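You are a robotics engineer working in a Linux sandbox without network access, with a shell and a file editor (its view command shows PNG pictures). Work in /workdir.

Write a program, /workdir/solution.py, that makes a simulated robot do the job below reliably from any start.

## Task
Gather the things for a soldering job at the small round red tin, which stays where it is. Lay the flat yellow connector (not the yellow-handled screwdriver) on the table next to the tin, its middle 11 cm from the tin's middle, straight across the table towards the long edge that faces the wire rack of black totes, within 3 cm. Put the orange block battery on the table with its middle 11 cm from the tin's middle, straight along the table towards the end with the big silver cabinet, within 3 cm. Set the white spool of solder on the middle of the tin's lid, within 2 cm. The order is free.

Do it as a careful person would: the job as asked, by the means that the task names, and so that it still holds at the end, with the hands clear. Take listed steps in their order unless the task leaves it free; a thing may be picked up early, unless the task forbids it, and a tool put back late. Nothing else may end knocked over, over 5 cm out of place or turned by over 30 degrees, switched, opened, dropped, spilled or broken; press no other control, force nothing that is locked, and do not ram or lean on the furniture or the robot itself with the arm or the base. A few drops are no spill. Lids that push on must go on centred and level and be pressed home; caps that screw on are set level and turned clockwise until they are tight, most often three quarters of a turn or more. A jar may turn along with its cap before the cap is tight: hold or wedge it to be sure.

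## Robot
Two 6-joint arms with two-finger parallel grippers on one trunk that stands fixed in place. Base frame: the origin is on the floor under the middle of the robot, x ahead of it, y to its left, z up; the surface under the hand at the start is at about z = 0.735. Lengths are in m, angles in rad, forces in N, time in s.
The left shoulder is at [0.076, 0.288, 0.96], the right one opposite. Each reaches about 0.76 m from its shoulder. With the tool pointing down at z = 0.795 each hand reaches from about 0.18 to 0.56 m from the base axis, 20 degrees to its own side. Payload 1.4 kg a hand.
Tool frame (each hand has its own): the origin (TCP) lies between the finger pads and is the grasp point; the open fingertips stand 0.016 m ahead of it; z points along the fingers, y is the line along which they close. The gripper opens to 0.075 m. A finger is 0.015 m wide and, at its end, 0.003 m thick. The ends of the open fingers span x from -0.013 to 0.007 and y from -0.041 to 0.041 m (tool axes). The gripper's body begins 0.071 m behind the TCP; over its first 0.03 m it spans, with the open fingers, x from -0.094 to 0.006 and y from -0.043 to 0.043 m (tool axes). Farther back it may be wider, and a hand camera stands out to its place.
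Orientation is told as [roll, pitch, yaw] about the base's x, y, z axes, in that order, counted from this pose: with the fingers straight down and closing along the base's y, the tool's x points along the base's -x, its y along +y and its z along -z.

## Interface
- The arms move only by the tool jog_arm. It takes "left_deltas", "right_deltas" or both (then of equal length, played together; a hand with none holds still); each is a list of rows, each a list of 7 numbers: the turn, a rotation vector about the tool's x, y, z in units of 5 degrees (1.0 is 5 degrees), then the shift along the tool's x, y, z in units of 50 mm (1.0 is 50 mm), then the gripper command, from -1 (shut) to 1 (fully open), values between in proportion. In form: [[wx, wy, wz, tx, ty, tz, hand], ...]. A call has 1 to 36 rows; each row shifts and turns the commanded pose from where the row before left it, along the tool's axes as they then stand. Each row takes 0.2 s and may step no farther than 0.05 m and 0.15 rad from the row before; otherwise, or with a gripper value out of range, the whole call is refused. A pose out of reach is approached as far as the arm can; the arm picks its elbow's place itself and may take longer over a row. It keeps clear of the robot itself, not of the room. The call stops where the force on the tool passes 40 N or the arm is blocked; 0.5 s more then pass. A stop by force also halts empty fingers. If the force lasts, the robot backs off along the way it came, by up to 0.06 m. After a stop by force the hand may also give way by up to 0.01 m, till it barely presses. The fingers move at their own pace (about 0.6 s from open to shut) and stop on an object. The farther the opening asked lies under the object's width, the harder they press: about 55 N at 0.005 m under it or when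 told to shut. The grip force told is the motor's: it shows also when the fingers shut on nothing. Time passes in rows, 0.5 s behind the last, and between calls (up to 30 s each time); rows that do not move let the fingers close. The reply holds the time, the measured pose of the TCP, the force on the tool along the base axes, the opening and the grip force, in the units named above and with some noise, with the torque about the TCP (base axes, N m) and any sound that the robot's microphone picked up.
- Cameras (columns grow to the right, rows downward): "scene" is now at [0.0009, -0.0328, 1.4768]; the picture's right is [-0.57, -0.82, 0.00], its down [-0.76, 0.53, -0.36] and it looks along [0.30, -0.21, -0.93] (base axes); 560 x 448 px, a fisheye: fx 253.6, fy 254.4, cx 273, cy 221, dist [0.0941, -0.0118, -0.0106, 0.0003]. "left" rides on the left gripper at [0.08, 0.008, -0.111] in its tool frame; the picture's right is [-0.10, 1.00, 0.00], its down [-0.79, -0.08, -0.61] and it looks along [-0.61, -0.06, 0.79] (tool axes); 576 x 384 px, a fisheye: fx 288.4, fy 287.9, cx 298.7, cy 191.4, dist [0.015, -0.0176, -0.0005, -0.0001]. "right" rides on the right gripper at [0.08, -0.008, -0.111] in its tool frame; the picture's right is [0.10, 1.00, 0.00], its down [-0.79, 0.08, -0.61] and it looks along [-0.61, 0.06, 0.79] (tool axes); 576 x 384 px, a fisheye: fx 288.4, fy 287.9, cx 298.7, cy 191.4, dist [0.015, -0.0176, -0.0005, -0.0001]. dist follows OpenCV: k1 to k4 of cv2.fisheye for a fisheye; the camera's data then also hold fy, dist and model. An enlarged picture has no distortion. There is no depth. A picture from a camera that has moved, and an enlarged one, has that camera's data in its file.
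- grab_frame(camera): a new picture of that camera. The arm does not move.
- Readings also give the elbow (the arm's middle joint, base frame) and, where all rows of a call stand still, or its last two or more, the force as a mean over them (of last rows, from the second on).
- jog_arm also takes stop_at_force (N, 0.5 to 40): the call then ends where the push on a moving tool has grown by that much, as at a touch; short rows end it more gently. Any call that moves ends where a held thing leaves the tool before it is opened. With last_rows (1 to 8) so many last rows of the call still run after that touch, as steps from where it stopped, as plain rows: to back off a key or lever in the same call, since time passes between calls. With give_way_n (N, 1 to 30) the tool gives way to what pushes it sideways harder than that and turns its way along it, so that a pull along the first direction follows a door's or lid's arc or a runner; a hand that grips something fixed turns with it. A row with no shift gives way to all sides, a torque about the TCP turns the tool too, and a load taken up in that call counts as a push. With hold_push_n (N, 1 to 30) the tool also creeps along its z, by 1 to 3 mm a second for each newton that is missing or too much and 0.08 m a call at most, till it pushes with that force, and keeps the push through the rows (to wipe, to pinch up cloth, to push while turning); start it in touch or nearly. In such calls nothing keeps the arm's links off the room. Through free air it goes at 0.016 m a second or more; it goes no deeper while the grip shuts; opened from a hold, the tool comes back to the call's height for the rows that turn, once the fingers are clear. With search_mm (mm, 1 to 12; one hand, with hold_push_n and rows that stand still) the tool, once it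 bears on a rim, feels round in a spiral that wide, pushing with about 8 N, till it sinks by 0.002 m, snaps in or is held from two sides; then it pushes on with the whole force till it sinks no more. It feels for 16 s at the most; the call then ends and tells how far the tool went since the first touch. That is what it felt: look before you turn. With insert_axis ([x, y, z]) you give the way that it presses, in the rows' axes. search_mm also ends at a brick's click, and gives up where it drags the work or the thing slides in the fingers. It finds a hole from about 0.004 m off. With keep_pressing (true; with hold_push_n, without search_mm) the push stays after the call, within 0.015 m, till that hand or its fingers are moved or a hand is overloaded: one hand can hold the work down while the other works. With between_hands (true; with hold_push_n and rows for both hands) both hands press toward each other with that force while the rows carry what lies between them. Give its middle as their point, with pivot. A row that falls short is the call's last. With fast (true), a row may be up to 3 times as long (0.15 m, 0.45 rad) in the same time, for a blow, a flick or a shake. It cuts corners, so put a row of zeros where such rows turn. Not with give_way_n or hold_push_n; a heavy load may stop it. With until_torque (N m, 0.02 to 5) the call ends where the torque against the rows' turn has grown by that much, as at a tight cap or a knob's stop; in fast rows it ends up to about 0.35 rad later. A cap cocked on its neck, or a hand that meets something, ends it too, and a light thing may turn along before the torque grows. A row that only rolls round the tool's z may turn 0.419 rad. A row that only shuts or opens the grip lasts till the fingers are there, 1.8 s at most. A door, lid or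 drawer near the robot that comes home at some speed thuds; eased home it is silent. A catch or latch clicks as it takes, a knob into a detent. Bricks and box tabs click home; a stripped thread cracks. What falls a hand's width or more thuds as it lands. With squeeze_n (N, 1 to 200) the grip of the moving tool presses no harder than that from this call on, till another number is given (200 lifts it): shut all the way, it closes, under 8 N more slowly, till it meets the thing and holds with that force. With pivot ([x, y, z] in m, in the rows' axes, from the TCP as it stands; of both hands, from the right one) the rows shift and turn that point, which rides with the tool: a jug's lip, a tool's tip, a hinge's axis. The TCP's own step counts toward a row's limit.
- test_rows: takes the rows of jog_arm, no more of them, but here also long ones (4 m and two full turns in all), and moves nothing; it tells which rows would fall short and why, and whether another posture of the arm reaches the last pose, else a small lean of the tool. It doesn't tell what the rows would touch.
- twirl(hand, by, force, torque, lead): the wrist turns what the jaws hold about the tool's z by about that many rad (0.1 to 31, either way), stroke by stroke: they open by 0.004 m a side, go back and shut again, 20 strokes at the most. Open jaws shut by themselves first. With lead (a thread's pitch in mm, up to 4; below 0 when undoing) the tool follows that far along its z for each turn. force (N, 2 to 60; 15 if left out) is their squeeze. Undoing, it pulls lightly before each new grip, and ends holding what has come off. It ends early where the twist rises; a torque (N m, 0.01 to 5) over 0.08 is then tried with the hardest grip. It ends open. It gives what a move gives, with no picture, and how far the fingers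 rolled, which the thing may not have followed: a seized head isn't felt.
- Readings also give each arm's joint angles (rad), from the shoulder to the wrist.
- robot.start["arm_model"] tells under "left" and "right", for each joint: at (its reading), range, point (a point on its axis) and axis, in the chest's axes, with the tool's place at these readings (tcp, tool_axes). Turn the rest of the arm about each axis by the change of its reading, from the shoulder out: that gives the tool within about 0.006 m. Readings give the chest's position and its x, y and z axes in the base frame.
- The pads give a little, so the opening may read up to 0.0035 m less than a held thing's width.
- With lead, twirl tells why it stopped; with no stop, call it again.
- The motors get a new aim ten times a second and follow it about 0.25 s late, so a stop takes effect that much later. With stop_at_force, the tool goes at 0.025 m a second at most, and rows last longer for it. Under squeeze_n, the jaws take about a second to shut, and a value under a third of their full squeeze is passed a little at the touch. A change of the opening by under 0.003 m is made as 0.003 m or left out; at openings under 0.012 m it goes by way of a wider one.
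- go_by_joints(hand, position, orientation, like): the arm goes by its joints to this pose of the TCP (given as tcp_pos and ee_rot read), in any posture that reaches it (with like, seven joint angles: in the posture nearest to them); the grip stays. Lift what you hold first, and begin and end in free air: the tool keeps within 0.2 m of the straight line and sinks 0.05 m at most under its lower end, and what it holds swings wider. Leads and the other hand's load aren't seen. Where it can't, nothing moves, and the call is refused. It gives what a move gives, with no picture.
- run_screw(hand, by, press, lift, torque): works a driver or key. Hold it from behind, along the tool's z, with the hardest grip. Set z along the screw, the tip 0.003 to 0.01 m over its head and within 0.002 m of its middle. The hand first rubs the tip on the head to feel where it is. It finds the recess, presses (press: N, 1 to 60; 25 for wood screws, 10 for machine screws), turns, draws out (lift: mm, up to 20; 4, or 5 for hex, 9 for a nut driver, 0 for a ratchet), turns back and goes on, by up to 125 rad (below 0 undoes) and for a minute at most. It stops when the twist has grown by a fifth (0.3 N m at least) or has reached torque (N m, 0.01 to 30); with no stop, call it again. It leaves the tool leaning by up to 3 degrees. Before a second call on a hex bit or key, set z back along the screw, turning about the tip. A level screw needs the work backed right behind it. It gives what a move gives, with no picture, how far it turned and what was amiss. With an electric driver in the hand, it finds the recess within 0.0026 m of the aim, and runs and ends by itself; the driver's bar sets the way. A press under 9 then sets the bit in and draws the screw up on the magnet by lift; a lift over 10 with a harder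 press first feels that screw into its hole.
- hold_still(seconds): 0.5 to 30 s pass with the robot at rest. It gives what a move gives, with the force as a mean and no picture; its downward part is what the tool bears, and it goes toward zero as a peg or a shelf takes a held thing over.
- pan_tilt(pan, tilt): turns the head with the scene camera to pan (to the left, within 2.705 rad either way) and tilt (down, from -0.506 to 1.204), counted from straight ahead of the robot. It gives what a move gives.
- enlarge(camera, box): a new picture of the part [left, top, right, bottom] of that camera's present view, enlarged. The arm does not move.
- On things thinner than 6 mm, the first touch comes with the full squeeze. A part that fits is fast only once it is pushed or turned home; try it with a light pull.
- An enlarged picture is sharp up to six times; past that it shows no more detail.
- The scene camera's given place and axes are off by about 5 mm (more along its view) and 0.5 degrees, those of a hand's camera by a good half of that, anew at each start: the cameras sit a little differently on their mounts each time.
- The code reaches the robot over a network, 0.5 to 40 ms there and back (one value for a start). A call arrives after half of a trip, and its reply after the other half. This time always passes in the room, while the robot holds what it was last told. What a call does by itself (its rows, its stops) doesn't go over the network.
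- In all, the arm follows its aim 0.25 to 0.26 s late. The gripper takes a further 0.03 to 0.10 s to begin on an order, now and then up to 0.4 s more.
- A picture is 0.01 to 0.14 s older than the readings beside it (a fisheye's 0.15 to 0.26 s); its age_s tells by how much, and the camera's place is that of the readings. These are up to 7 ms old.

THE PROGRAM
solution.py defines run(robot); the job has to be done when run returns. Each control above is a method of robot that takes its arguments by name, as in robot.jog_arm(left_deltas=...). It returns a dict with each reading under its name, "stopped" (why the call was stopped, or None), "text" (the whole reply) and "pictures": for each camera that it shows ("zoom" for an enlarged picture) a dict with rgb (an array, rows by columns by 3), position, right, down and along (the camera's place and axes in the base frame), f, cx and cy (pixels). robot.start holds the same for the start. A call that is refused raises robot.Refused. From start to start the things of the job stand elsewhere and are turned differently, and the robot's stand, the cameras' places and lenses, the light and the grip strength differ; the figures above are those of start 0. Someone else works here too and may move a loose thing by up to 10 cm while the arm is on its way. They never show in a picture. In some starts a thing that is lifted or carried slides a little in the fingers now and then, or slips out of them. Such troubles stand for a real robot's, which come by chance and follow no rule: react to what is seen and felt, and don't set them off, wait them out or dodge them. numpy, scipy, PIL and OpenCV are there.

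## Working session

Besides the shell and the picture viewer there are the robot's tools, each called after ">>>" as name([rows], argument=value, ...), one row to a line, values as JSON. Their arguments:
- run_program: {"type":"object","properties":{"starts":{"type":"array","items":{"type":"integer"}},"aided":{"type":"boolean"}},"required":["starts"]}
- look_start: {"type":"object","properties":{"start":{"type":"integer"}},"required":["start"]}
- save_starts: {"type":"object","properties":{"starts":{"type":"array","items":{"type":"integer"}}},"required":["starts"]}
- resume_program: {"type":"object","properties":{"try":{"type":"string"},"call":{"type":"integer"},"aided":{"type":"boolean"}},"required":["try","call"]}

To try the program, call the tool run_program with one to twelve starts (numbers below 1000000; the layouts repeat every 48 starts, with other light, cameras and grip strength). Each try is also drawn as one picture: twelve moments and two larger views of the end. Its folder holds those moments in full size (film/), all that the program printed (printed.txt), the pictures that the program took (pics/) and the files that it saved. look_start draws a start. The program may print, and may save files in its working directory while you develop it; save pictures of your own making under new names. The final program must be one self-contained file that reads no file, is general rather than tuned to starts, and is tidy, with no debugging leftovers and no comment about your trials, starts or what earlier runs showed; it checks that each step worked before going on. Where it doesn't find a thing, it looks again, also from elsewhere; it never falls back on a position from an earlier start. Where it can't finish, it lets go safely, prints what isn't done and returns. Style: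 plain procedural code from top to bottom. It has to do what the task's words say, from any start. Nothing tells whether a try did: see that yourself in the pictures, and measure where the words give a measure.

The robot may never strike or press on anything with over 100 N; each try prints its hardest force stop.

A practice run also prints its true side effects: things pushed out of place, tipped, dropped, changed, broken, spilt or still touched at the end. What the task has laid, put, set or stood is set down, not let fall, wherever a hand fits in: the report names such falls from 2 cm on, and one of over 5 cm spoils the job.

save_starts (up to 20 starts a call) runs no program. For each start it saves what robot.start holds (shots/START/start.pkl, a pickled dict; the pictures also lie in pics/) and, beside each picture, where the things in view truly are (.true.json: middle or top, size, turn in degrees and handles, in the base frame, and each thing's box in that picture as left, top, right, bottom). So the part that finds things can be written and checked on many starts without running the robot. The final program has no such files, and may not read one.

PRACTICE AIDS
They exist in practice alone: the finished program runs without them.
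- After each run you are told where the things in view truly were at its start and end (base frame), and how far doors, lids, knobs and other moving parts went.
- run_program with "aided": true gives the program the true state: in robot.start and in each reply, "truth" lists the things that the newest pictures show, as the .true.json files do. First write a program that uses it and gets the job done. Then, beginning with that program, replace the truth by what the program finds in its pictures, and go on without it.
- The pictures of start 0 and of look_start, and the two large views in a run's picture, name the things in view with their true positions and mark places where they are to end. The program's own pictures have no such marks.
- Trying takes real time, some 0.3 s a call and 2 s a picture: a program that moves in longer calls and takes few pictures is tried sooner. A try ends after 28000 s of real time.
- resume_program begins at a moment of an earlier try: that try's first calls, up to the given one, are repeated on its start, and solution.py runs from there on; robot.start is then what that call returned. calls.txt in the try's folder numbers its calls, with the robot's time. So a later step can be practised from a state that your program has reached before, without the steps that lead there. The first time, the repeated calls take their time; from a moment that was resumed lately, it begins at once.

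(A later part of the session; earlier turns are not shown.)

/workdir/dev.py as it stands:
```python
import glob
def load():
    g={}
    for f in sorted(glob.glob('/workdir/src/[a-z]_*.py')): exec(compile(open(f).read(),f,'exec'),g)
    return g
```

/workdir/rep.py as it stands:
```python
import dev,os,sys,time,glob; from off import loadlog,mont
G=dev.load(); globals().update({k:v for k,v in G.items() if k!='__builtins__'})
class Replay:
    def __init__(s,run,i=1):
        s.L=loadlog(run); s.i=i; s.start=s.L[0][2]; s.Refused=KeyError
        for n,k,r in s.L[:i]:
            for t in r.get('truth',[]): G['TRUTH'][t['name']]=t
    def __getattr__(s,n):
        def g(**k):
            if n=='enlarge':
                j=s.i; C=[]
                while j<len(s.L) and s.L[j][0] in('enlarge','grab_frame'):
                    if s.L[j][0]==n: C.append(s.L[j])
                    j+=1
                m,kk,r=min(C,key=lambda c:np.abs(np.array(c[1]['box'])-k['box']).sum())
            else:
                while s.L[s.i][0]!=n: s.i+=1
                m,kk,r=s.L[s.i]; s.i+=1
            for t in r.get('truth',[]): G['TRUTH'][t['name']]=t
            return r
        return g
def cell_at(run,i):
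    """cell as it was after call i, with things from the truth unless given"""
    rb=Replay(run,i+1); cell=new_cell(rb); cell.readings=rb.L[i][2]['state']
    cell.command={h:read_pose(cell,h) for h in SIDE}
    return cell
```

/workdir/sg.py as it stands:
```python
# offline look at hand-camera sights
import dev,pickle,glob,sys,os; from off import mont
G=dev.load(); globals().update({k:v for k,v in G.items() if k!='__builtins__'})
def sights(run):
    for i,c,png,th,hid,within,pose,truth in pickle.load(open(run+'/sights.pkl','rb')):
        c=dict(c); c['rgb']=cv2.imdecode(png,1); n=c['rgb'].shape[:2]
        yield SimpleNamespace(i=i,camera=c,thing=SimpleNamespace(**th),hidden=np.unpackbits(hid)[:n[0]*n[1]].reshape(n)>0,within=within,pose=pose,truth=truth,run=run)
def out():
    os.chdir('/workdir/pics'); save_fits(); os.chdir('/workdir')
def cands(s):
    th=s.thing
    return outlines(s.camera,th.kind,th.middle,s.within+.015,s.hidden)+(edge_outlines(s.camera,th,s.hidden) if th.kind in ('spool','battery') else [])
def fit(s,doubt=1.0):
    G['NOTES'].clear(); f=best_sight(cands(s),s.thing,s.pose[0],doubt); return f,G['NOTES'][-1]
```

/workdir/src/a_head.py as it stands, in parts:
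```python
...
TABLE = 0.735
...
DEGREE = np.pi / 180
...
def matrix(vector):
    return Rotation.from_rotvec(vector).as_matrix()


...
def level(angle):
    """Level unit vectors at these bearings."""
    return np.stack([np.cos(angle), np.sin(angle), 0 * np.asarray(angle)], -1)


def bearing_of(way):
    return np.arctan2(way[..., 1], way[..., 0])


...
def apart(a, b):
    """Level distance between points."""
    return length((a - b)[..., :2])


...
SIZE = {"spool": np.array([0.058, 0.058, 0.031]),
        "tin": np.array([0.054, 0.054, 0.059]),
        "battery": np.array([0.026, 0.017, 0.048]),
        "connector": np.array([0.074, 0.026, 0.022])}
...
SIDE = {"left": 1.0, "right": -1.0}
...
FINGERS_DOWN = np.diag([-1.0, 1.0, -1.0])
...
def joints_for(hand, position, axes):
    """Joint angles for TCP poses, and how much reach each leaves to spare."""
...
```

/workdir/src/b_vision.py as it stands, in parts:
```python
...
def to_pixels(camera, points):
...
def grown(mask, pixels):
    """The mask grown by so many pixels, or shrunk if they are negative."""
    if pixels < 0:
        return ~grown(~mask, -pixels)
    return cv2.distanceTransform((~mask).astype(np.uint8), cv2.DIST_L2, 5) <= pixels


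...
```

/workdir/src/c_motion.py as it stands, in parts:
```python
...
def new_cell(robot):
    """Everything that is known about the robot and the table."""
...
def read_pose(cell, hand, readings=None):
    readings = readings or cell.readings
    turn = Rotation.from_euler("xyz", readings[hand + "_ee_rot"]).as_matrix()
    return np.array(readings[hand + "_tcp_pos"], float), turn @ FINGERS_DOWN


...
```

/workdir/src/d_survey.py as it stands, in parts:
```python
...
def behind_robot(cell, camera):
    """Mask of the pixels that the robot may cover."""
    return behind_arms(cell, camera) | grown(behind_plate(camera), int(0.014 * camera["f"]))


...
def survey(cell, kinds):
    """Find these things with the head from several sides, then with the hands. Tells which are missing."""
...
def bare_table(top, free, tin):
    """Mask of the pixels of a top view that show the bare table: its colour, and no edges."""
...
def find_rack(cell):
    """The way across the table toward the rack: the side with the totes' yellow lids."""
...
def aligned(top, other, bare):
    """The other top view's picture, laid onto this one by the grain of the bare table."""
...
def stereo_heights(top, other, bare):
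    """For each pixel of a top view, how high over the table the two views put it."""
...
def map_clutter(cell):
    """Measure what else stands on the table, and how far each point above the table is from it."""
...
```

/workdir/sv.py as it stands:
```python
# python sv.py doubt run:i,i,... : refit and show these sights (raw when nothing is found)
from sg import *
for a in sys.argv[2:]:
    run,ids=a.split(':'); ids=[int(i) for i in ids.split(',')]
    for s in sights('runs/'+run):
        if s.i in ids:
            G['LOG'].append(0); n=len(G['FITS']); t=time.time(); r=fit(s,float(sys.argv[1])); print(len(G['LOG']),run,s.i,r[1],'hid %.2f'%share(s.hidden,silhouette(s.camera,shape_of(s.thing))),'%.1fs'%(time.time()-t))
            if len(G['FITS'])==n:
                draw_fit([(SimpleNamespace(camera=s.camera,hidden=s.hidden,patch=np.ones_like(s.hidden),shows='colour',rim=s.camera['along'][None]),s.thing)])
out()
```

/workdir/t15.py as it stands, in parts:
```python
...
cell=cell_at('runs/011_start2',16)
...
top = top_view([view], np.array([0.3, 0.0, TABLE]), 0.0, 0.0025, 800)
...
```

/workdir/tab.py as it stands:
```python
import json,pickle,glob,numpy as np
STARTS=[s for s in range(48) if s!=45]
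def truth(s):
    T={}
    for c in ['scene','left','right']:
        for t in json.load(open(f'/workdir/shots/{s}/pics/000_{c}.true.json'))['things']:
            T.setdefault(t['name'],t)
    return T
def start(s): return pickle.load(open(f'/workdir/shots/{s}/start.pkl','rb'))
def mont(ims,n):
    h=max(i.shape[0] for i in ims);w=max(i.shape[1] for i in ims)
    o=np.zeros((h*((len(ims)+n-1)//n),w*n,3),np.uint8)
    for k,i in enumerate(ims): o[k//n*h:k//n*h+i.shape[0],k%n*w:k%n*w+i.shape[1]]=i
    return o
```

```bash
cd /workdir && for r in 76 62 69; do echo == $r; grep -v "  hold \|warp\|  off \|find scene\|saw tin$" runs/020_start$r/notes.txt | grep -B9 "STOP" | cut -c1-190 | head -24; done; echo; grep -h "STOP" runs/020_start{76,62,69,54,58}/notes.txt | cut -c1-170
```

```text
== 76
[112]   saw connector (0.44, 'colour', array([-2. , -1.2, -0.7, -0.2,  0.3, -0.2,  0.4,  0.3,  0.5]))
[112]   saw connector (0.51, 'colour', array([-3. , -1.1, -0.4, -0.3,  0.2, -0.2,  0.6,  0.4,  0.6]))
[112]   error [-4.   3.5  8.5] [ 0.3 -0.4  1. ]
[112]    ease [-24.7  -8.1  29.7] [-1.4  5.7 -1.1] lead [ 0.3 -0.4 -8. ] [-5.6 -2.8  1.3]
[113]    ease [ 0.1  0.1 -0.4] [ 0.1  0.  -0.4] lead [ 0.2 -0.5 -7.6] [-4.9 -2.4  1.2]
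[113]    ease [-16.8  -5.4  17.2] [-1.   3.5 -0.4] lead [ 0.2 -0.5 -7.6] [-4.9 -2.4  1.2]
[114]    ease [3.3 1.9 4.3] [ 0.2 -0.9 -0.1] lead [ -3.1  -2.4 -11.9] [-3.4 -0.5  3. ]
[115]    ease [3.2 1.5 4.6] [ 0.2 -1.   0. ] lead [ -6.3  -3.9 -16.5] [5.9 3.  2.4]
[116]    ease [2.9 1.4 4.4] [ 0.2 -1.   0. ] lead [ -9.3  -5.3 -21. ] [4.3 2.4 2.1]
[117] STOP right None [-2.4 -0.9  3.9] [-12.   -6.5 -25.1]
--
[150]   error [-4.3  5.3  7.2] [-0.5 -0.9  0.4]
[150]    ease [-23.   -6.3  27.2] [-1.7  5.  -0.8] lead [ 0.4 -3.1 -6.1] [-2.1 -1.1  1.4]
[151]    ease [ 1.2 -0.3  3.8] [ 0.  -0.  -0.3] lead [-0.8 -2.8 -9.9] [ 0.  -0.2  1.8]
[152]    ease [ 0.1 -0.5 -0.3] [ 0.   0.1 -0.2] lead [-0.9 -2.2 -9.7] [-1.3  0.   2.6]
[152]    ease [-14.3  -4.6  16.5] [-1.1  3.7 -0.2] lead [-0.9 -2.2 -9.7] [-1.3  0.   2.6]
[153]    ease [ 1.8 -0.3  2.7] [ 0.1 -0.3  0.2] lead [ -2.6  -1.9 -12.4] [-9.4 -2.2  4.6]
[154]    ease [2.2 0.4 3.5] [ 0.1 -0.7  0.2] lead [ -4.8  -2.3 -15.9] [-4.9 -2.1  3.5]
[155]    ease [1.7 2.1 3.9] [ 0.1 -0.7  0.3] lead [ -6.5  -4.4 -19.8] [4.2 1.2 1.7]
[156]    ease [1.8 0.8 3.1] [ 0.1 -0.7  0.1] lead [ -8.2  -5.1 -22.8] [-4.3 -1.6  3.7]
[157] STOP right None [1.6 1.1 2.4] [-10.4  -5.5 -26.2]
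--
[190]   saw connector (0.65, 'colour', array([-2.4, -1.8, -1.1, -0.4,  0.3, -0.1,  0.5,  0.5, -0.5]))
[190]   saw connector (0.77, 'colour', array([-2.3, -1.8, -1.1, -0.4,  0.2, -0.1,  0.5,  0.6, -0.5]))
== 62
[81]    down [ 403.4 -154.   776.8] lead [ 0.6  0.3 -5.4] [-4.9  6.9  1.4]
[82]    down [ 403.8 -154.5  776.4] lead [ 0.2  0.8 -7. ] [-3.3  3.7  2.1]
[83]    down [ 404.2 -154.7  774.7] lead [-0.2  1.  -7.3] [ 1.9 -3.   0.1]
[84]    down [ 403.3 -154.2  770.9] lead [ 0.7  0.5 -5.5] [ 0.7 -0.6  0.6]
[85]    down [ 403.4 -154.1  769.3] lead [ 0.6  0.4 -5.9] [-2.   3.6  2.1]
[86]    down [ 403.4 -154.2  769.2] lead [ 0.6  0.5 -7.8] [-2.5  4.3  1.6]
[87]    down [ 403.5 -154.5  769.2] lead [ 0.5  0.8 -9.8] [-3.2  4.5  1.2]
[88]   touch [ 1.3 -4.1  5.8]
[112] plan connector left cost 6.5 (place 0.8) [685.6  18.9 755.7] head -14 tilt 48 bank -10 pad [-5.5 -0.   8. ] open 54 gaps [14.2  8.4 20.1] spare 3 -> [507.6 -37.  759.1] head -50 tilt 4
[113] STOP left None [19.9 -8.8  6. ] [15.6 -7.  35. ]
[114] SETBACK the left hand did not follow
[115] STOP left None [19.3 -7.6  5. ] [19.  -8.8 46.6]
--
[213]    ease [-0.6  0.5 -0.6] [ 0.4 -0.1 -0.1] lead [-1.  -1.7  1.4] [-1.1  5.1  0. ]
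[213]    ease [-5.  12.3 21. ] [ 2.8  0.8 -0.1] lead [-1.  -1.7  1.4] [-1.1  5.1  0. ]
[214]    ease [ 0.4 -1.1  7.2] [-0.2 -0.2 -0.1] lead [-1.4 -0.6 -5.8] [ 3.  -5.4  0.3]
[215]    ease [ 0.2 -1.7  2.7] [-0.4 -0.3 -0.3] lead [-1.6  1.1 -8.5] [-0.2  2.1  0.6]
[216]    ease [-0.1 -0.8  0.1] [-0.1 -0.2 -0.3] lead [-1.4  1.9 -8.6] [ 1.7 -2.6  1. ]
[218]   saw spool (0.98, 'colour', array([ 1.6,  0.2,  0.9,  0.2, -0.4, -0. , -0.2, -0. ,  0.2]))
[218]   error [-3.1  6.5 -5.8] [-2.7 -0.6 -0.5]
[218]    ease [ 1.7 -0.5  0.6] [ 0.1 -0.5 -0.5] lead [-1.4  1.8 -8.2] [-1.1  3.7  0.6]
[219]   grip 0.057 51.3
[220] STOP left None [-0.6  2.2 -3.7] [  3.3 -10.   23.6]
== 69
[116]   saw connector (0.9, 'colour', array([-2.1,  3.2, -0.4, -0.3,  0.9,  0.1,  0.5, -0.6,  0.8]))
[116]   error [ 4.  10.1 -5.3] [1.  2.8 1.8]
[116]    ease [-21.   14.7  24.8] [ 2.8  5.8 -0.5] lead [-0.9  1.6 -4.6] [ 3.3 -1.3  0.3]
[117]    ease [-1.1  3.4  0.3] [ 0.5  0.5 -0.4] lead [ 0.2 -1.8 -4.9] [ 5.7 -0.4 -0.8]
[118]    ease [ 0.8  1.1 -2.7] [-0.3 -0.4  0.3] lead [-0.6 -3.  -2.1] [-5.6  1.8  0.9]
[118]    ease [-15.    9.8  14. ] [1.5 2.9 0.3] lead [-0.6 -3.  -2.1] [-5.6  1.8  0.9]
[119]    ease [ 4.7 -0.6 10.2] [-0.1 -1.3  0.1] lead [ -5.8  -2.2 -12.4] [-7.7  1.6  2.3]
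[120]    ease [1.  0.1 3.6] [-0.2 -0.4  0. ] lead [ -6.9  -2.4 -16. ] [-10.6   3.9   3.8]
[121]    ease [ 1.5 -0.2  3.5] [-0.2 -0.5  0.1] lead [ -8.5  -2.2 -19.5] [-9.3  2.6  4.3]
[122] STOP left None [-9.9  3.1  4.7] [-12.1  -1.4 -25.4]
--
[162]   saw connector (0.53, 'colour', array([-5.1,  4.1, -0.9, -0.7,  1. , -0.3,  1.1, -0.8,  2.4]))
[162]   saw connector (0.53, 'colour', array([-5.1,  4.1, -0.9, -0.7,  1. , -0.3,  1.1, -0.8,  2.4]))
[162]   error [-2.1 15.1 -8.8] [0.4 1.9 1.5]
[162]    ease [-1.6  5.   0.4] [-0.7  0.6 -2.8] lead [ -4.3   0.  -10.8] [-1.3  0.9  1.5]
[163]    ease [-1.7  2.4  0.1] [-0.2  0.7  0.2] lead [ -3.7  -2.  -10.9] [-8.9  2.6  2.5]
[164]    ease [-0.2  0.5  0.7] [-0.2  0.1  0.2] lead [ -3.9  -2.3 -11.7] [ 6.8 -2.4  0.6]
[165]   grip 0.0255 54.2
[168]   held at [763.4  80.5 762. ] yaw -27  err [8.4 3.5] trueyaw -120.0 dz 1.0 tilt 9 truetilt 8 0.42
[168]   placing 0.66 [507.4  -0.4 759.6] head -60 tilt 47 bank 1
[169] STOP left stopped in row 18 (left hand): the held thing left the tool; the commanded pose is now the measured one [0.5 0.2 0.2] [-100.7  -27.1    6. ]
--
[268]    ease [-0.7 -0.5 -0.8] [-0.1 -0.  -0.3] lead [-1.7  3.4 -9.4] [-2.4  3.1  0.9]
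[268]    ease [-10.2  10.7  19.4] [ 2.2  1.9 -0.3] lead [-1.7  3.4 -9.4] [-2.4  3.1  0.9]

[117] STOP right None [-2.4 -0.9  3.9] [-12.   -6.5 -25.1]
[157] STOP right None [1.6 1.1 2.4] [-10.4  -5.5 -26.2]
[195] STOP right None [-12.8  -5.4   4. ] [ -9.8  -5.7 -24.5]
[232] STOP right None [-5.6 -3.8  4. ] [-11.7  -6.7 -25.2]
[268] STOP right None [-10.3  -4.5   4.5] [ -7.6  -6.5 -24. ]
[301] STOP right None [ 7.8  2.8 -0.4] [-13.6  -4.5 -23.4]
[341] STOP right None [-1.4 -1.   2.7] [-13.3  -6.8 -23.1]
[381] STOP right None [-2.4 -0.3  2.3] [-12.   -7.9 -24.8]
[423] STOP right None [12.   6.  -6.1] [ 8.3  3.2 25.8]
[477] STOP right stopped in row 2 (right hand): the force on the tool passed its limit at 40 N (the readings are from after the stop); the commanded pose is now the measu
[520] STOP right None [-5.  -1.5  3.8] [-11.6  -1.  -23.2]
[522] STOP right None [-2.6 -1.3  3.3] [ -8.8  -2.4 -23.7]
[113] STOP left None [19.9 -8.8  6. ] [15.6 -7.  35. ]
[115] STOP left None [19.3 -7.6  5. ] [19.  -8.8 46.6]
[220] STOP left None [-0.6  2.2 -3.7] [  3.3 -10.   23.6]
[122] STOP left None [-9.9  3.1  4.7] [-12.1  -1.4 -25.4]
[169] STOP left stopped in row 18 (left hand): the held thing left the tool; the commanded pose is now the measured one [0.5 0.2 0.2] [-100.7  -27.1    6. ]
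[275] STOP left None [-0.9 -0.1 -3. ] [ 5.2 -8.8 24.6]
[339] STOP left None [ 3.3 -4.9 -5. ] [ 5.4 -9.9 24.5]
[487] STOP right stopped in row 12 (right hand): the arm was blocked; the commanded pose is now the measured one [-7.3 -2.9 -6.3] [-7.6  0.9  8.8]
[532] STOP right None [ 6.6  2.  -6.3] [20.1  7.3 45.1]
[222] STOP left stopped in row 4 (left hand): the held thing left the tool; the commanded pose is now the measured one [-1.8  1.1 -1.4] [ 1.6 -2.9  6.9]
[265] STOP left stopped in row 5 (left hand): the held thing left the tool; the commanded pose is now the measured one [0.1 0.  0.3] [ 90.4 -42.   21.9]
```

```bash
cd /workdir && grep -v "  hold \|warp\|  off \|find scene\|saw tin$" runs/020_start54/notes.txt | sed -n '/plan connector/,$p' | awk '/^\[11[5-9]\]/{p=1} p' | head -32 | cut -c1-190; echo ...;  grep -v "  hold \|warp\|  off \|find scene\|saw tin$" runs/020_start54/notes.txt | grep -B16 -m1 "did not get" | cut -c1-190
```

```text
[115]   saw connector (0.38, 'colour', array([-4.1, 12.2, 14.6,  3.4, -2.8,  2.1,  0.8, -2.5,  1.3]))
[115]   saw connector (0.42, 'colour', array([-4.9, 13.2, 13.9,  3.2, -3.1,  2. ,  1. , -2.3,  1.3]))
[115]   unseen connector in sight
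[117]   saw connector (0.38, 'colour', array([-4.5, 12.4, 14.7,  3.4, -2.9,  2.2,  0.9, -2.1,  1.4]))
[117]   saw connector (0.42, 'colour', array([-3.4, 12.6, 14.7,  3.3, -2.7,  2.2,  1.2, -2.3,  1.4]))
[117]   unseen connector in sight
[117] SETBACK the connector is not where it was
[140] plan connector right cost 7.1 (place 0.9) [682.1 -34.1 755.7] head 11 tilt 48 bank 0 pad [-22.2  -0.    8. ] open 54 gaps [16.4 10.7 23.8] spare 5 -> [ 507.  -106.1  755.7] head 64 til
[143]   saw connector (0.34, 'colour', array([-4.6, 11.6, 14.3,  3.4, -2.9,  2.2,  1. , -2.4,  1.3]))
[143]   saw connector (0.38, 'colour', array([-4.7, 12. , 13.9,  3.1, -3. ,  2.3,  1. , -2.5,  1.4]))
[143]   unseen connector in sight
[145]   saw connector (0.34, 'colour', array([-5. , 11.5, 14.5,  3.5, -2.9,  2.2,  1. , -2.2,  1.3]))
[145]   saw connector (0.38, 'colour', array([-5.2, 12.1, 14. ,  3.2, -3.2,  2.3,  1.5, -2. ,  1.5]))
[145]   unseen connector in sight
[145] SETBACK the connector is not where it was
[168] plan connector right cost 6.7 (place 1.0) [692.8 -35.8 755.7] head 3 tilt 48 bank 10 pad [-11.1  -0.    8. ] open 54 gaps [25.6 12.8 20.1] spare 2 -> [517.9 -99.9 759.6] head 66 tilt 4
[171]   saw connector (0.39, 'colour', array([-4.6, 12.3, 14.6,  3.4, -2.8,  2.1,  0.9, -2.5,  1.3]))
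[171]   saw connector (0.4, 'colour', array([-5.7, 12.9, 13.4,  3.1, -3.3,  2.2,  1.2, -2.6,  1.7]))
[171]   unseen connector in sight
[173]   saw connector (0.39, 'colour', array([-4.5, 12.2, 14.7,  3.4, -2.8,  2.1,  0.9, -2.5,  1.3]))
[173]   saw connector (0.39, 'colour', array([-5.1, 12.4, 13.9,  3.2, -3.1,  2.2,  1. , -2.7,  1.5]))
[173]   unseen connector in sight
[173] SETBACK the connector is not where it was
[196] plan connector right cost 7.5 (place 1.0) [692.9 -35.8 755.7] head 3 tilt 48 bank 10 pad [-11.1   0.    8. ] open 54 gaps [25.6 12.2 20.1] spare 2 -> [ 517.8 -100.2  759.6] head 66 til
[199]   saw connector (0.4, 'colour', array([-3.9, 11.7, 14.9,  3.5, -2.9,  2. ,  0.8, -2.4,  1.3]))
[199]   saw connector (0.4, 'colour', array([-5.3, 12.6, 13.6,  3.2, -3.5,  2.2,  1.1, -1.9,  1.8]))
[199]   unseen connector in sight
[201]   saw connector (0.4, 'colour', array([-3.8, 11.7, 14.7,  3.4, -2.9,  2. ,  0.8, -2.4,  1.4]))
[201]   saw connector (0.41, 'colour', array([-4.6, 12.7, 13.7,  3.1, -3.3,  2.2,  1.4, -2.1,  1.8]))
[201]   unseen connector in sight
[201] SETBACK the connector is not where it was
[224] plan connector right cost 8.4 (place 0.9) [682.1 -34.2 755.7] head 11 tilt 48 bank 0 pad [-22.2  -0.    8. ] open 54 gaps [25.8 10.7 23.8] spare 5 -> [ 510.9 -109.2  755.7] head 74 til
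...
[258]   saw connector (0.55, 'colour', array([-2.3, -0.9,  0.6,  0.3, -0.1,  0. ,  0.5,  0.1, -0.3]))
[258]   error [-7.6 13.4 13.4] [ 3.1 -3.6  1.7]
[259]    ease [-58.7 -16.2  66.2] [-1.6 10.3  0.5] lead [ 0.7 -2.8  0.3] [-2.6 -0.5 -0.7]
[260]    ease [2.  0.9 9.4] [ 0.7 -0.3 -0.6] lead [-1.3 -3.8 -9. ] [6.3 2.6 1. ]
[261]    ease [-0.8 -1.5 -1. ] [ 0.1 -0.3  0.1] lead [-0.5 -2.3 -8. ] [-5.7 -2.9  2.3]
[263]   saw connector (0.37, 'colour', array([-3.7,  0.1,  2.5, -0.1,  0.4, -0.3,  0.8,  0. ,  2.2]))
[263]   saw connector (0.36, 'colour', array([-3.7,  0.1,  2.5, -0.1,  0.4, -0.3,  0.8,  0. ,  2.2]))
[263]   unseen connector hidden
[263]    ease [-24.8  -7.   26.1] [-1.   4.9  0.1] lead [-0.4 -2.3 -7.8] [-7.5 -3.3  1.1]
[264]    ease [ -7.5  -2.3 -14.3] [-0.9  2.4  0.1] lead [7.2 0.  6.5] [ 2.7  1.5 -0.4]
[265]    ease [10.1  3.5 13.2] [ 1.3 -2.8 -0.4] lead [-2.9 -3.5 -6.7] [-11.   -4.3   1.7]
[266]    ease [-3.2 -2.9 -5.3] [-0.7  0.8 -0.1] lead [ 0.4 -0.6 -1.4] [-13.1  -5.2   2.6]
[267]    ease [-2.1 -0.9 -4.9] [-0.4  0.1  0.1] lead [2.5 0.3 3.5] [-5.4 -0.9  0.1]
[268]    ease [ -4.8  -2.2 -13. ] [-1.   2.   0.1] lead [ 7.4  2.5 16.5] [ 8.6  3.9 -2.8]
[269]    ease [12.6  4.8 28.9] [ 2.  -3.6  0.2] lead [ -5.2  -2.3 -12.4] [5.1 2.5 0.7]
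[270]    ease [ -5.5  -1.6 -13.9] [-0.8  1.8  0.1] lead [ 0.3 -0.7  1.4] [-0.6 -0.1  0.5]
[271] SETBACK the right hand did not get to its place
```

```bash
cd /workdir && python sv.py 1 020_start54:115,258 020_start76:106,107,108,109 020_start69:162| cut -c1-160; python - <<'EOF'
import pickle,numpy as np
np.set_printoptions(precision=3,suppress=True,linewidth=200)
L=pickle.load(open('runs/020_start62/log.pkl','rb'))
for i in range(112,118):
    n,k,r=L[i]
    kk={a:(len(b) if isinstance(b,list) and a.endswith('deltas') else np.round(b,3) if isinstance(b,list) else b) for a,b in k.items()}
    print(i,n,str(kk)[:190])
    if 'left_tcp_pos' in r: print('   ',r['t'],r['left_tcp_pos'],r['left_ee_rot'],r['left_joint angles'],r['left_force'],r.get('stopped'))
EOF
```

```text
1 020_start54 115 [1]   saw connector (0.38, 'colour', array([-4.1, 12.2, 14.6,  3.4, -2.8,  2.1,  0.8, -2.5,  1.3])) hid 0.18 0.1s
2 020_start54 115 [2]   saw connector (0.42, 'colour', array([-4.9, 13.2, 13.9,  3.2, -3.1,  2. ,  1. , -2.3,  1.3])) hid 0.00 0.1s
3 020_start54 258 [3]   saw connector (0.41, 'colour', array([-3.7, -0.8, -0.7,  0.5, -0.6, -0. ,  0.8,  0.4, -0. ])) hid 0.27 0.1s
4 020_start54 258 [4]   saw connector (0.45, 'colour', array([-2.1, -1.5,  1.5,  0.7,  0.2, -0. ,  0.7,  0.3, -0.7])) hid 0.29 0.1s
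5 020_start76 108 [5]   saw connector (1.0, 'colour', array([-1. ,  4.6,  8.9,  0.6, -0.6,  1.2,  0.5,  0.3, -1.7])) hid 0.18 0.1s
6 020_start69 162 [6]   saw connector (0.32, 'colour', array([-9.2,  6.4,  0.1, -0.7,  1.6, -0.4,  1.9, -1.3,  3.4])) hid 0.00 0.1s
7 020_start69 162 [7]   saw connector (0.32, 'colour', array([-9.2,  6.4,  0.1, -0.7,  1.6, -0.4,  1.9, -1.3,  3.4])) hid 0.00 0.1s
112 jog_arm {'left_deltas': 35}
    178.5 [0.5778, 0.0652, 0.8332] [-0.082, -0.354, -0.162] [0.408, 1.382, 0.0, 0.175, 1.222, 1.576, 0.23] [19.9, -8.8, 6.0] None
113 go_by_joints {'hand': 'left', 'position': array([0.578, 0.065, 0.833]), 'orientation': array([-0.082, -0.354, -0.162]), 'like': array([0.409, 1.306, 0.   , 0.329, 1.143, 1.576, 0.232])}
    179.5 [0.5652, 0.0709, 0.8143] [-0.065, -0.282, -0.167] [0.408, 1.391, 0.0, 0.222, 1.239, 1.576, 0.232] [4.7, -1.6, 3.5] None
114 jog_arm {'left_deltas': 8}
    181.6 [0.5344, 0.0846, 0.8666] [-0.043, -0.202, -0.173] [0.408, 1.311, 0.0, 0.166, 1.457, 1.574, 0.23] [19.3, -7.6, 5.0] None
115 go_by_joints {'hand': 'left', 'position': array([0.534, 0.085, 0.867]), 'orientation': array([-0.043, -0.202, -0.173]), 'like': array([0.408, 1.249, 0.   , 0.292, 1.394, 1.576, 0.231])}
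    182.5 [0.5339, 0.0852, 0.8679] [-0.043, -0.2, -0.173] [0.407, 1.299, 0.0, 0.185, 1.452, 1.574, 0.23] [-1.7, 0.1, -0.1] None
116 jog_arm {'left_deltas': 11}
    185.3 [0.4782, 0.11, 1.1516] [-0.186, -0.672, -0.11] [0.405, 0.583, 0.0, 0.415, 1.45, 1.573, 0.23] [-0.8, 1.3, 0.9] None
117 jog_arm {'left_deltas': 36}
    193.0 [0.5061, 0.1692, 1.3866] [-3.135, -1.26, 2.852] [0.286, -0.049, 0.0, 1.311, -0.003, 1.576, 0.002] [-0.5, -1.3, -0.1] None
```

View /workdir/pics/fits.jpg

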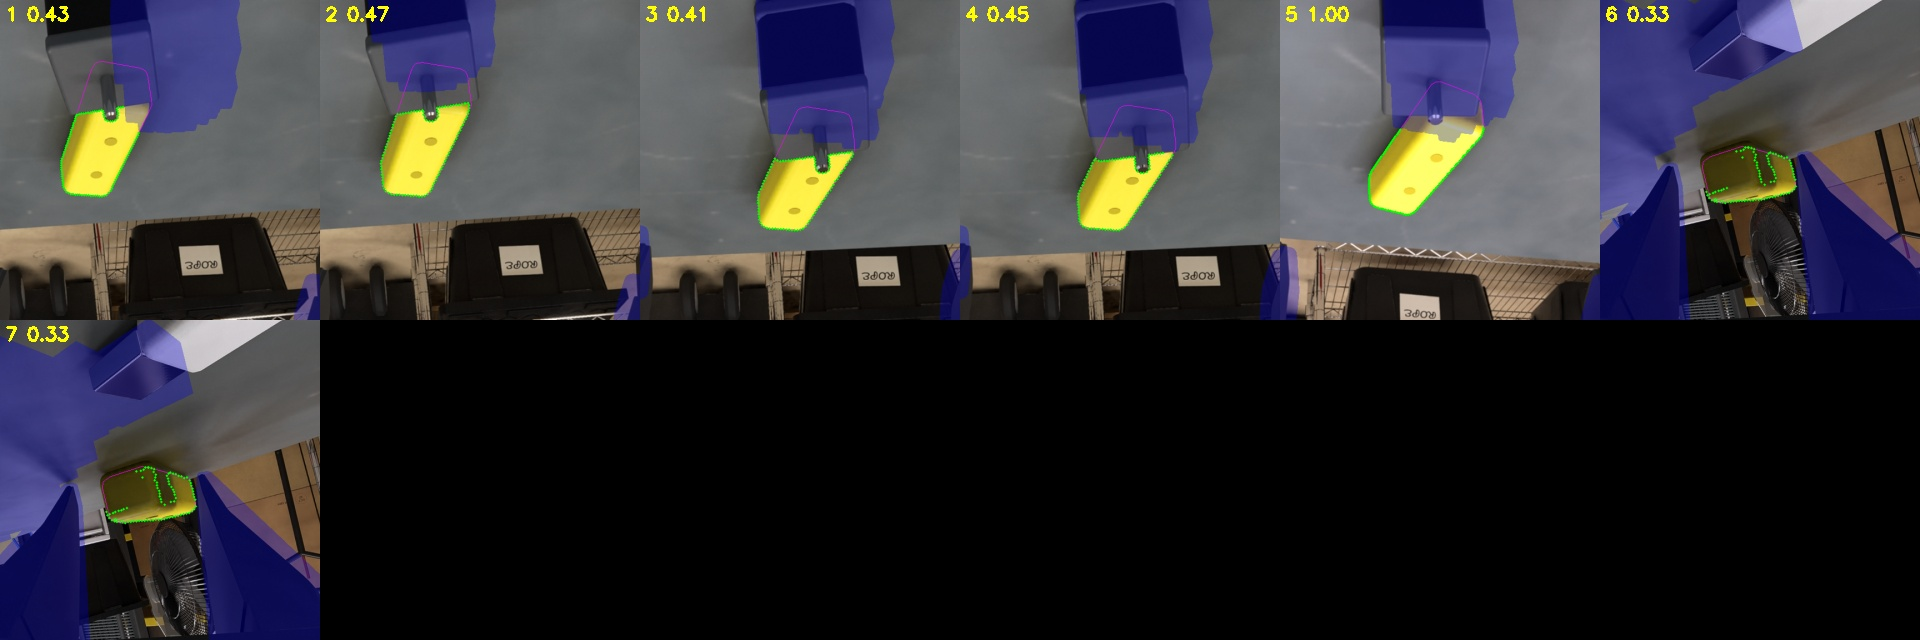

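```bash
cd /workdir && cat > t19.py <<'EOF'
import dev,pickle,sys
G=dev.load(); globals().update({k:v for k,v in G.items() if k!='__builtins__'})
np.set_printoptions(precision=3,suppress=True,linewidth=200)
run,i,hand=sys.argv[1],int(sys.argv[2]),sys.argv[3]
L=pickle.load(open(f'runs/{run}/log.pkl','rb'))
j=max(k for k in range(i) if L[k][0]=='go_by_joints' and L[k][1]['hand']==hand)
k=L[j][1]; p=np.array(k['position']); R=Rotation.from_euler('xyz',k['orientation']).as_matrix()@FINGERS_DOWN
print(j,L[j][2][hand+'_tcp_pos'],L[j][2][hand+'_ee_rot'],L[j][2]['text'][-200:])
for c in range(j+1,i+1):
    if L[c][0]=='jog_arm' and hand+'_deltas' in L[c][1]:
        for n,row in enumerate(L[c][1][hand+'_deltas']):
            p=p+R@np.array(row[3:6])*0.05; R=R@matrix(np.array(row[:3])*5*DEGREE)
            q,s=joints_for(hand,p,R)
            if n%4==0 or n==len(L[c][1][hand+'_deltas'])-1: print(c,n,p,q,round(s*1000))
        print('read',L[c][2]['t'],L[c][2][hand+'_tcp_pos'],L[c][2][hand+'_joint angles'])
EOF
python t19.py 020_start62 112 left
```

```text
93 [0.542, 0.2925, 1.398] [-3.109, -1.501, 3.095] .306, -0.005, 1.573, -0.002]
right_elbow: [0.0672, -0.3, 1.2241]
chest position: [0.0001, -0.0001, 0.9602]
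chest axes: [[1.0, 0.0, 0.0], [0.0, 1.0, 0.0], [0.0, 0.0, 1.0]]
head pan, tilt: [0.489, 0.85]
112 0 [0.521 0.27  1.392] [ 0.064 -0.05  -0.     1.3    0.     1.571  0.   ] 71
112 4 [0.503 0.168 1.392] [ 0.289 -0.05  -0.     1.3    0.     1.571  0.   ] 71
112 8 [0.485 0.118 1.392] [ 0.404 -0.05  -0.     1.3    0.     1.571  0.   ] 71
112 12 [0.545 0.088 1.305] [0.409 0.157 0.    1.192 0.157 1.572 0.045] 57
112 16 [0.597 0.063 1.18 ] [0.409 0.421 0.    1.055 0.356 1.573 0.103] 42
112 20 [0.616 0.052 1.062] [0.409 0.655 0.    0.933 0.533 1.574 0.154] 31
112 24 [0.614 0.051 0.968] [0.409 0.845 0.    0.834 0.676 1.575 0.196] 23
112 28 [0.603 0.055 0.904] [0.409 0.979 0.    0.764 0.777 1.575 0.225] 18
112 32 [0.595 0.058 0.872] [0.409 1.048 0.    0.728 0.829 1.576 0.24 ] 15
112 34 [0.593 0.058 0.868] [0.409 1.057 0.    0.724 0.836 1.576 0.242] 15
read 178.5 [0.5778, 0.0652, 0.8332] [0.408, 1.382, 0.0, 0.175, 1.222, 1.576, 0.23]
```

```bash
cd /workdir && cat > lg.py <<'EOF'
import pickle,numpy as np,sys
np.set_printoptions(precision=3,suppress=True,linewidth=200)
run,hand,a,b=sys.argv[1],sys.argv[2],int(sys.argv[3]),int(sys.argv[4])
L=pickle.load(open(f'runs/{run}/log.pkl','rb'))
for i in range(a,b+1):
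    n,k,r=L[i]
    if hand+'_tcp_pos' not in r: continue
    kk=' '.join(f"{a}={len(b) if a.endswith('deltas') else np.round(b,3) if isinstance(b,list) else b}" for a,b in k.items() if a!='like')
    print(i,n,kk[:90],'|',r['t'],r[hand+'_tcp_pos'],r[hand+'_ee_rot'],r[hand+'_joint angles'],r[hand+'_force'],r[hand+'_grip_width'],(r.get('stopped') or '')[:50])
EOF
python lg.py 020_start62 left 88 111; python - <<'EOF'
import pickle,glob,numpy as np
for d in sorted(glob.glob('/workdir/runs/0[12][059]_start*')):
    try: L=pickle.load(open(d+'/log.pkl','rb'))
    except: continue
    o=[]
    for i,(n,k,r) in enumerate(L):
        if n=='go_by_joints' and k['position'][2]>1.3:
            h=k['hand']; e=np.abs(np.array(r[h+'_joint angles'])-k['like']).max()
            pe=np.abs(np.array(L[i-1][2][h+'_joint angles'])-k['like']).max() if h+'_joint angles' in L[i-1][2] else -1
            if e>0.03: o.append((i,round(e,2),round(pe,2)))
    if o: print(d[-12:],o)
EOF
```

```text
88 jog_arm left_deltas=1 | 135.9 [0.4118, -0.1579, 0.7695] [-0.011, -0.478, -0.628] [0.932, 1.169, 0.0, 0.881, 0.628, 1.7, 0.271] [-3.9, 4.5, 1.2] 0.0472 
89 jog_arm left_deltas=8 | 138.1 [0.4103, -0.1552, 0.83] [-0.002, -0.457, -0.634] [0.932, 1.126, 0.0, 0.717, 0.859, 1.7, 0.271] [-5.1, 8.2, -2.1] 0.0472 
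90 jog_arm left_deltas=12 | 141.1 [0.3429, -0.0665, 1.1345] [-0.071, -0.644, -0.597] [0.934, 0.663, 0.0, 0.326, 1.517, 1.702, 0.271] [0.6, -0.7, 0.0] 0.075 
91 jog_arm left_deltas=36 | 148.8 [0.3919, -0.0473, 1.399] [-3.052, -1.498, 2.248] [0.81, 0.534, 0.0, 0.042, 0.922, 1.576, 0.005] [1.9, -2.8, 5.0] 0.075 
92 jog_arm left_deltas=19 | 153.2 [0.542, 0.2924, 1.3979] [-3.109, -1.501, 3.095] [0.016, 0.532, 0.0, 0.052, 0.916, 1.573, 0.002] [5.5, -0.8, 7.9] 0.075 
93 go_by_joints hand=left position=[0.522 0.3   1.392] orientation=[ 3.142 -1.25   3.142] | 153.9 [0.542, 0.2925, 1.398] [-3.109, -1.501, 3.095] [0.016, 0.532, 0.0, 0.052, 0.916, 1.573, 0.002] [5.1, -0.8, 7.9] 0.075 
94 pan_tilt pan=0.48786137650450895 tilt=0.85 | 155.0 [0.542, 0.2925, 1.398] [-3.109, -1.501, 3.095] [0.016, 0.532, 0.0, 0.052, 0.916, 1.573, 0.002] [5.3, -0.7, 8.5] 0.075 
100 pan_tilt pan=-0.712138623495491 tilt=0.85 | 162.0 [0.5417, 0.2925, 1.3983] [-3.11, -1.499, 3.096] [0.016, 0.531, 0.0, 0.052, 0.916, 1.573, 0.002] [5.9, -0.6, 7.8] 0.075 
106 pan_tilt pan=0.48786137650450895 tilt=0.85 | 164.0 [0.5416, 0.2925, 1.3983] [-3.11, -1.499, 3.096] [0.016, 0.531, 0.0, 0.052, 0.916, 1.573, 0.002] [4.8, -0.7, 7.8] 0.075 
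/015_start78 [(233, np.float64(0.06), np.float64(1.07))]
/020_start62 [(93, np.float64(1.25), np.float64(1.25))]
```

```bash
cd /workdir && cat t16.py t18.py; cat x_data.py
```

```text
from rep import *
import tab,sys,pickle
for run in sys.argv[1:]:
    s=int(run.split('start')[1]); rb=Replay('runs/'+run); cell=new_cell(rb)
    L=rb.L; i=[i for i,(n,k,r) in enumerate(L) if n=='pan_tilt'][0]; rb.i=i; cell.readings=L[i-1][2]['state']; cell.command={h:read_pose(cell,h) for h in SIDE}
    survey(cell,['tin']); ahead=bearing_of(cell.things['tin'].middle); cell.home_pan=ahead-np.copysign(.6,ahead); cell.toward_rack=find_rack(cell)
    survey(cell,SIZE); map_clutter(cell)
    T=tab.truth(s%48); c=cell.things['connector']; tc=np.array(T['thermocouple connector']['centre']); y=np.radians(T['thermocouple connector']['yaw']+90)
    off=c.middle-(tc-0.0045*level(y)); print(run,'offset',off*1000)
    st=np.array(T['stepper motor']['centre'])+off; tops=cell.clutter.tops; near=tops[np.abs(tops-st)[:,:2].max(1)<.036]
    H=np.zeros((15,15),int)
    for p in near: H[int(round((p[0]-st[0])/.005))+7,int(round((p[1]-st[1])/.005))+7]=(p[2]-TABLE)*1000
    print(H[::-1,::-1])
from rep import *
import sys,pickle
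def mapped(run):
    f=f'runs/{run}/cell.pkl'
    rb=Replay('runs/'+run); cell=new_cell(rb); L=rb.L
    i=[i for i,(n,k,r) in enumerate(L) if n=='pan_tilt'][0]; rb.i=i; cell.readings=L[i-1][2]['state']; cell.command={h:read_pose(cell,h) for h in SIDE}
    if not os.path.exists(f):
        survey(cell,['tin']); ahead=bearing_of(cell.things['tin'].middle); cell.home_pan=ahead-np.copysign(.6,ahead); cell.toward_rack=find_rack(cell)
        survey(cell,SIZE); map_clutter(cell); pickle.dump((cell.things,cell.toward_rack,cell.clutter),open(f,'wb'))
    cell.things,cell.toward_rack,cell.clutter=pickle.load(open(f,'rb')); return cell
if __name__=='__main__':
  for run in sys.argv[2:]:
    cell=mapped(run); G['VERBOSE']=1
    for kind in sys.argv[1].split(','):
        t0=time.time(); best_plan(cell,cell.things[kind],spot_for(cell,kind),SIDE); print('   ',run,round(time.time()-t0,1),'s')
    G['VERBOSE']=0
def run(robot):
    cell = new_cell(robot)
    get_bearings(cell)
    tin = np.array(TRUTH['flux tin']['centre']); data = []
    for pan in cell.home_pan, -np.copysign(0.8, cell.home_pan):
        view = head_view(cell, pan)
        for kind in SIZE:
            true = np.array(TRUTH[NAME[kind]]['centre'])
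            hs = hints(cell, view, kind)
            rank = [i for i, h in enumerate(hs) if apart(h, true) < 0.05]
            say('hint', kind, round(pan, 2), rank, len(hs))
            places = [(hs[rank[0]] if rank else true, True)] + [(h, False) for h in hs if apart(h, true) >= 0.05][:2 if pan == cell.home_pan else 1]
            for place, real in places:
                if in_view(view, place):
                    enlarged(cell, "scene", view, place, 0.1)
                    data.append((len(LOG) - 1, kind, place, real, rank))
    pickle.dump((data, dict(TRUTH)), open('data.pkl', 'wb'))
```

```bash
cd /workdir && cat rep.py && cat > t20.py <<'EOF'
from rep import *
import tab,sys,pickle
rows=[]
for run in sys.argv[1:]:
    f=f'runs/{run}/pair.pkl'
    s=int(run.split('start')[1])
    if not os.path.exists(f):
        rb=Replay('runs/'+run); cell=new_cell(rb)
        L=rb.L; i=[i for i,(n,k,r) in enumerate(L) if n=='pan_tilt'][0]; rb.i=i; cell.readings=L[i-1][2]['state']; cell.command={h:read_pose(cell,h) for h in SIDE}
        survey(cell,['tin']); ahead=bearing_of(cell.things['tin'].middle); cell.home_pan=ahead-np.copysign(.6,ahead); cell.toward_rack=find_rack(cell)
        survey(cell,SIZE); keep={}; old=G['clutter_heights']
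        def spy(cell,feet,top,other):
            keep.update(feet=feet,top=top,other=other); return old(cell,feet,top,other)
        G['clutter_heights']=spy; map_clutter(cell); G['clutter_heights']=old
        cell.robot=None; pickle.dump((vars(cell),keep),open(f,'wb'))
    v,keep=pickle.load(open(f,'rb')); cell=SimpleNamespace(**v); top,other=keep['top'],keep['other']
    T=tab.truth(s%48); c=cell.things['connector']; tc=np.array(T['thermocouple connector']['centre']); y=np.radians(T['thermocouple connector']['yaw']+90)
    off=c.middle-(tc-0.0045*level(y)); st=np.array(T['stepper motor']['centre'])+off
    free = top["seen"] & other["seen"] & ~behind_robot(cell, top); bare=bare_table(top,free,cell.things['tin'])
    H=stereo_heights(top,other,grown(bare,-8)); al=aligned(top,other,grown(bare,-8))
    px=to_pixels(top,st).astype(int); cut=np.s_[px[1]-70:px[1]+70,px[0]-70:px[0]+70]
    hc=cv2.applyColorMap(np.clip(H[cut]/0.08*255,0,255).astype(np.uint8),cv2.COLORMAP_TURBO)[...,::-1]
    rows.append(np.vstack([np.clip(top['rgb'][cut]*1.5,0,255).astype(np.uint8),np.clip(al[cut]*1.5,0,255).astype(np.uint8),hc]))
    tops=cell.clutter.tops; near=tops[np.abs(tops-st)[:,:2].max(1)<.03]
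    print(run,'offset',off*1000,'max',(near[:,2].max()-TABLE)*1000,'median',(np.median(near[:,2])-TABLE)*1000,len(near),'mean off',(near.mean(0)-st)[:2]*1000,'baseline',apart(top['position'],other['position'])*1000)
cv2.imwrite('pics/a.jpg',cv2.resize(np.hstack(rows),None,fx=2,fy=2,interpolation=cv2.INTER_NEAREST)[...,::-1])
EOF
time python t20.py 020_start76 020_start54 020_start62 020_start69 020_start58 020_start60 2>&1 | tail
```

```text
import dev,os,sys,time,glob; from off import loadlog,mont
G=dev.load(); globals().update({k:v for k,v in G.items() if k!='__builtins__'})
class Replay:
    def __init__(s,run,i=1):
        s.L=loadlog(run); s.i=i; s.start=s.L[0][2]; s.Refused=KeyError
        for n,k,r in s.L[:i]:
            for t in r.get('truth',[]): G['TRUTH'][t['name']]=t
    def __getattr__(s,n):
        def g(**k):
            if n=='enlarge':
                j=s.i; C=[]
                while j<len(s.L) and s.L[j][0] in('enlarge','grab_frame'):
                    if s.L[j][0]==n: C.append(s.L[j])
                    j+=1
                m,kk,r=min(C,key=lambda c:np.abs(np.array(c[1]['box'])-k['box']).sum())
            else:
                while s.L[s.i][0]!=n: s.i+=1
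                m,kk,r=s.L[s.i]; s.i+=1
            for t in r.get('truth',[]): G['TRUTH'][t['name']]=t
            return r
        return g
def cell_at(run,i):
    """cell as it was after call i, with things from the truth unless given"""
    rb=Replay(run,i+1); cell=new_cell(rb); cell.readings=rb.L[i][2]['state']
    cell.command={h:read_pose(cell,h) for h in SIDE}
    return cell
020_start76 offset [ 2.2  3.3 -0. ] max 56.0368593618884 median 49.19695631444021 54 mean off [-9.1  0. ] baseline 91.10104280413042
020_start54 offset [ 2.7 15.8  0. ] max 43.174502512223214 median 33.63478847174617 70 mean off [ 1.2 -1.9] baseline 96.54522256435064
020_start62 offset [-4.1  3.2 -0. ] max 54.24736395192775 median 41.3005588637525 54 mean off [-4.4  0. ] baseline 91.06184711502397
020_start69 offset [12.5  5.6  0. ] max 54.779047387115924 median 43.24174854197172 62 mean off [-7.   0.9] baseline 90.89691963977657
020_start58 offset [-0.3 -8.   0. ] max 62.43343176681526 median 48.83822009287287 42 mean off [-14.4   0.4] baseline 90.89559945343889
020_start60 offset [-0.7 13.1  0. ] max 53.3677362578483 median 41.32430458434011 60 mean off [-6.6  1.4] baseline 91.00725245825191
real	2m8.640s
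user	2m4.906s
sys	0m5.491s
```

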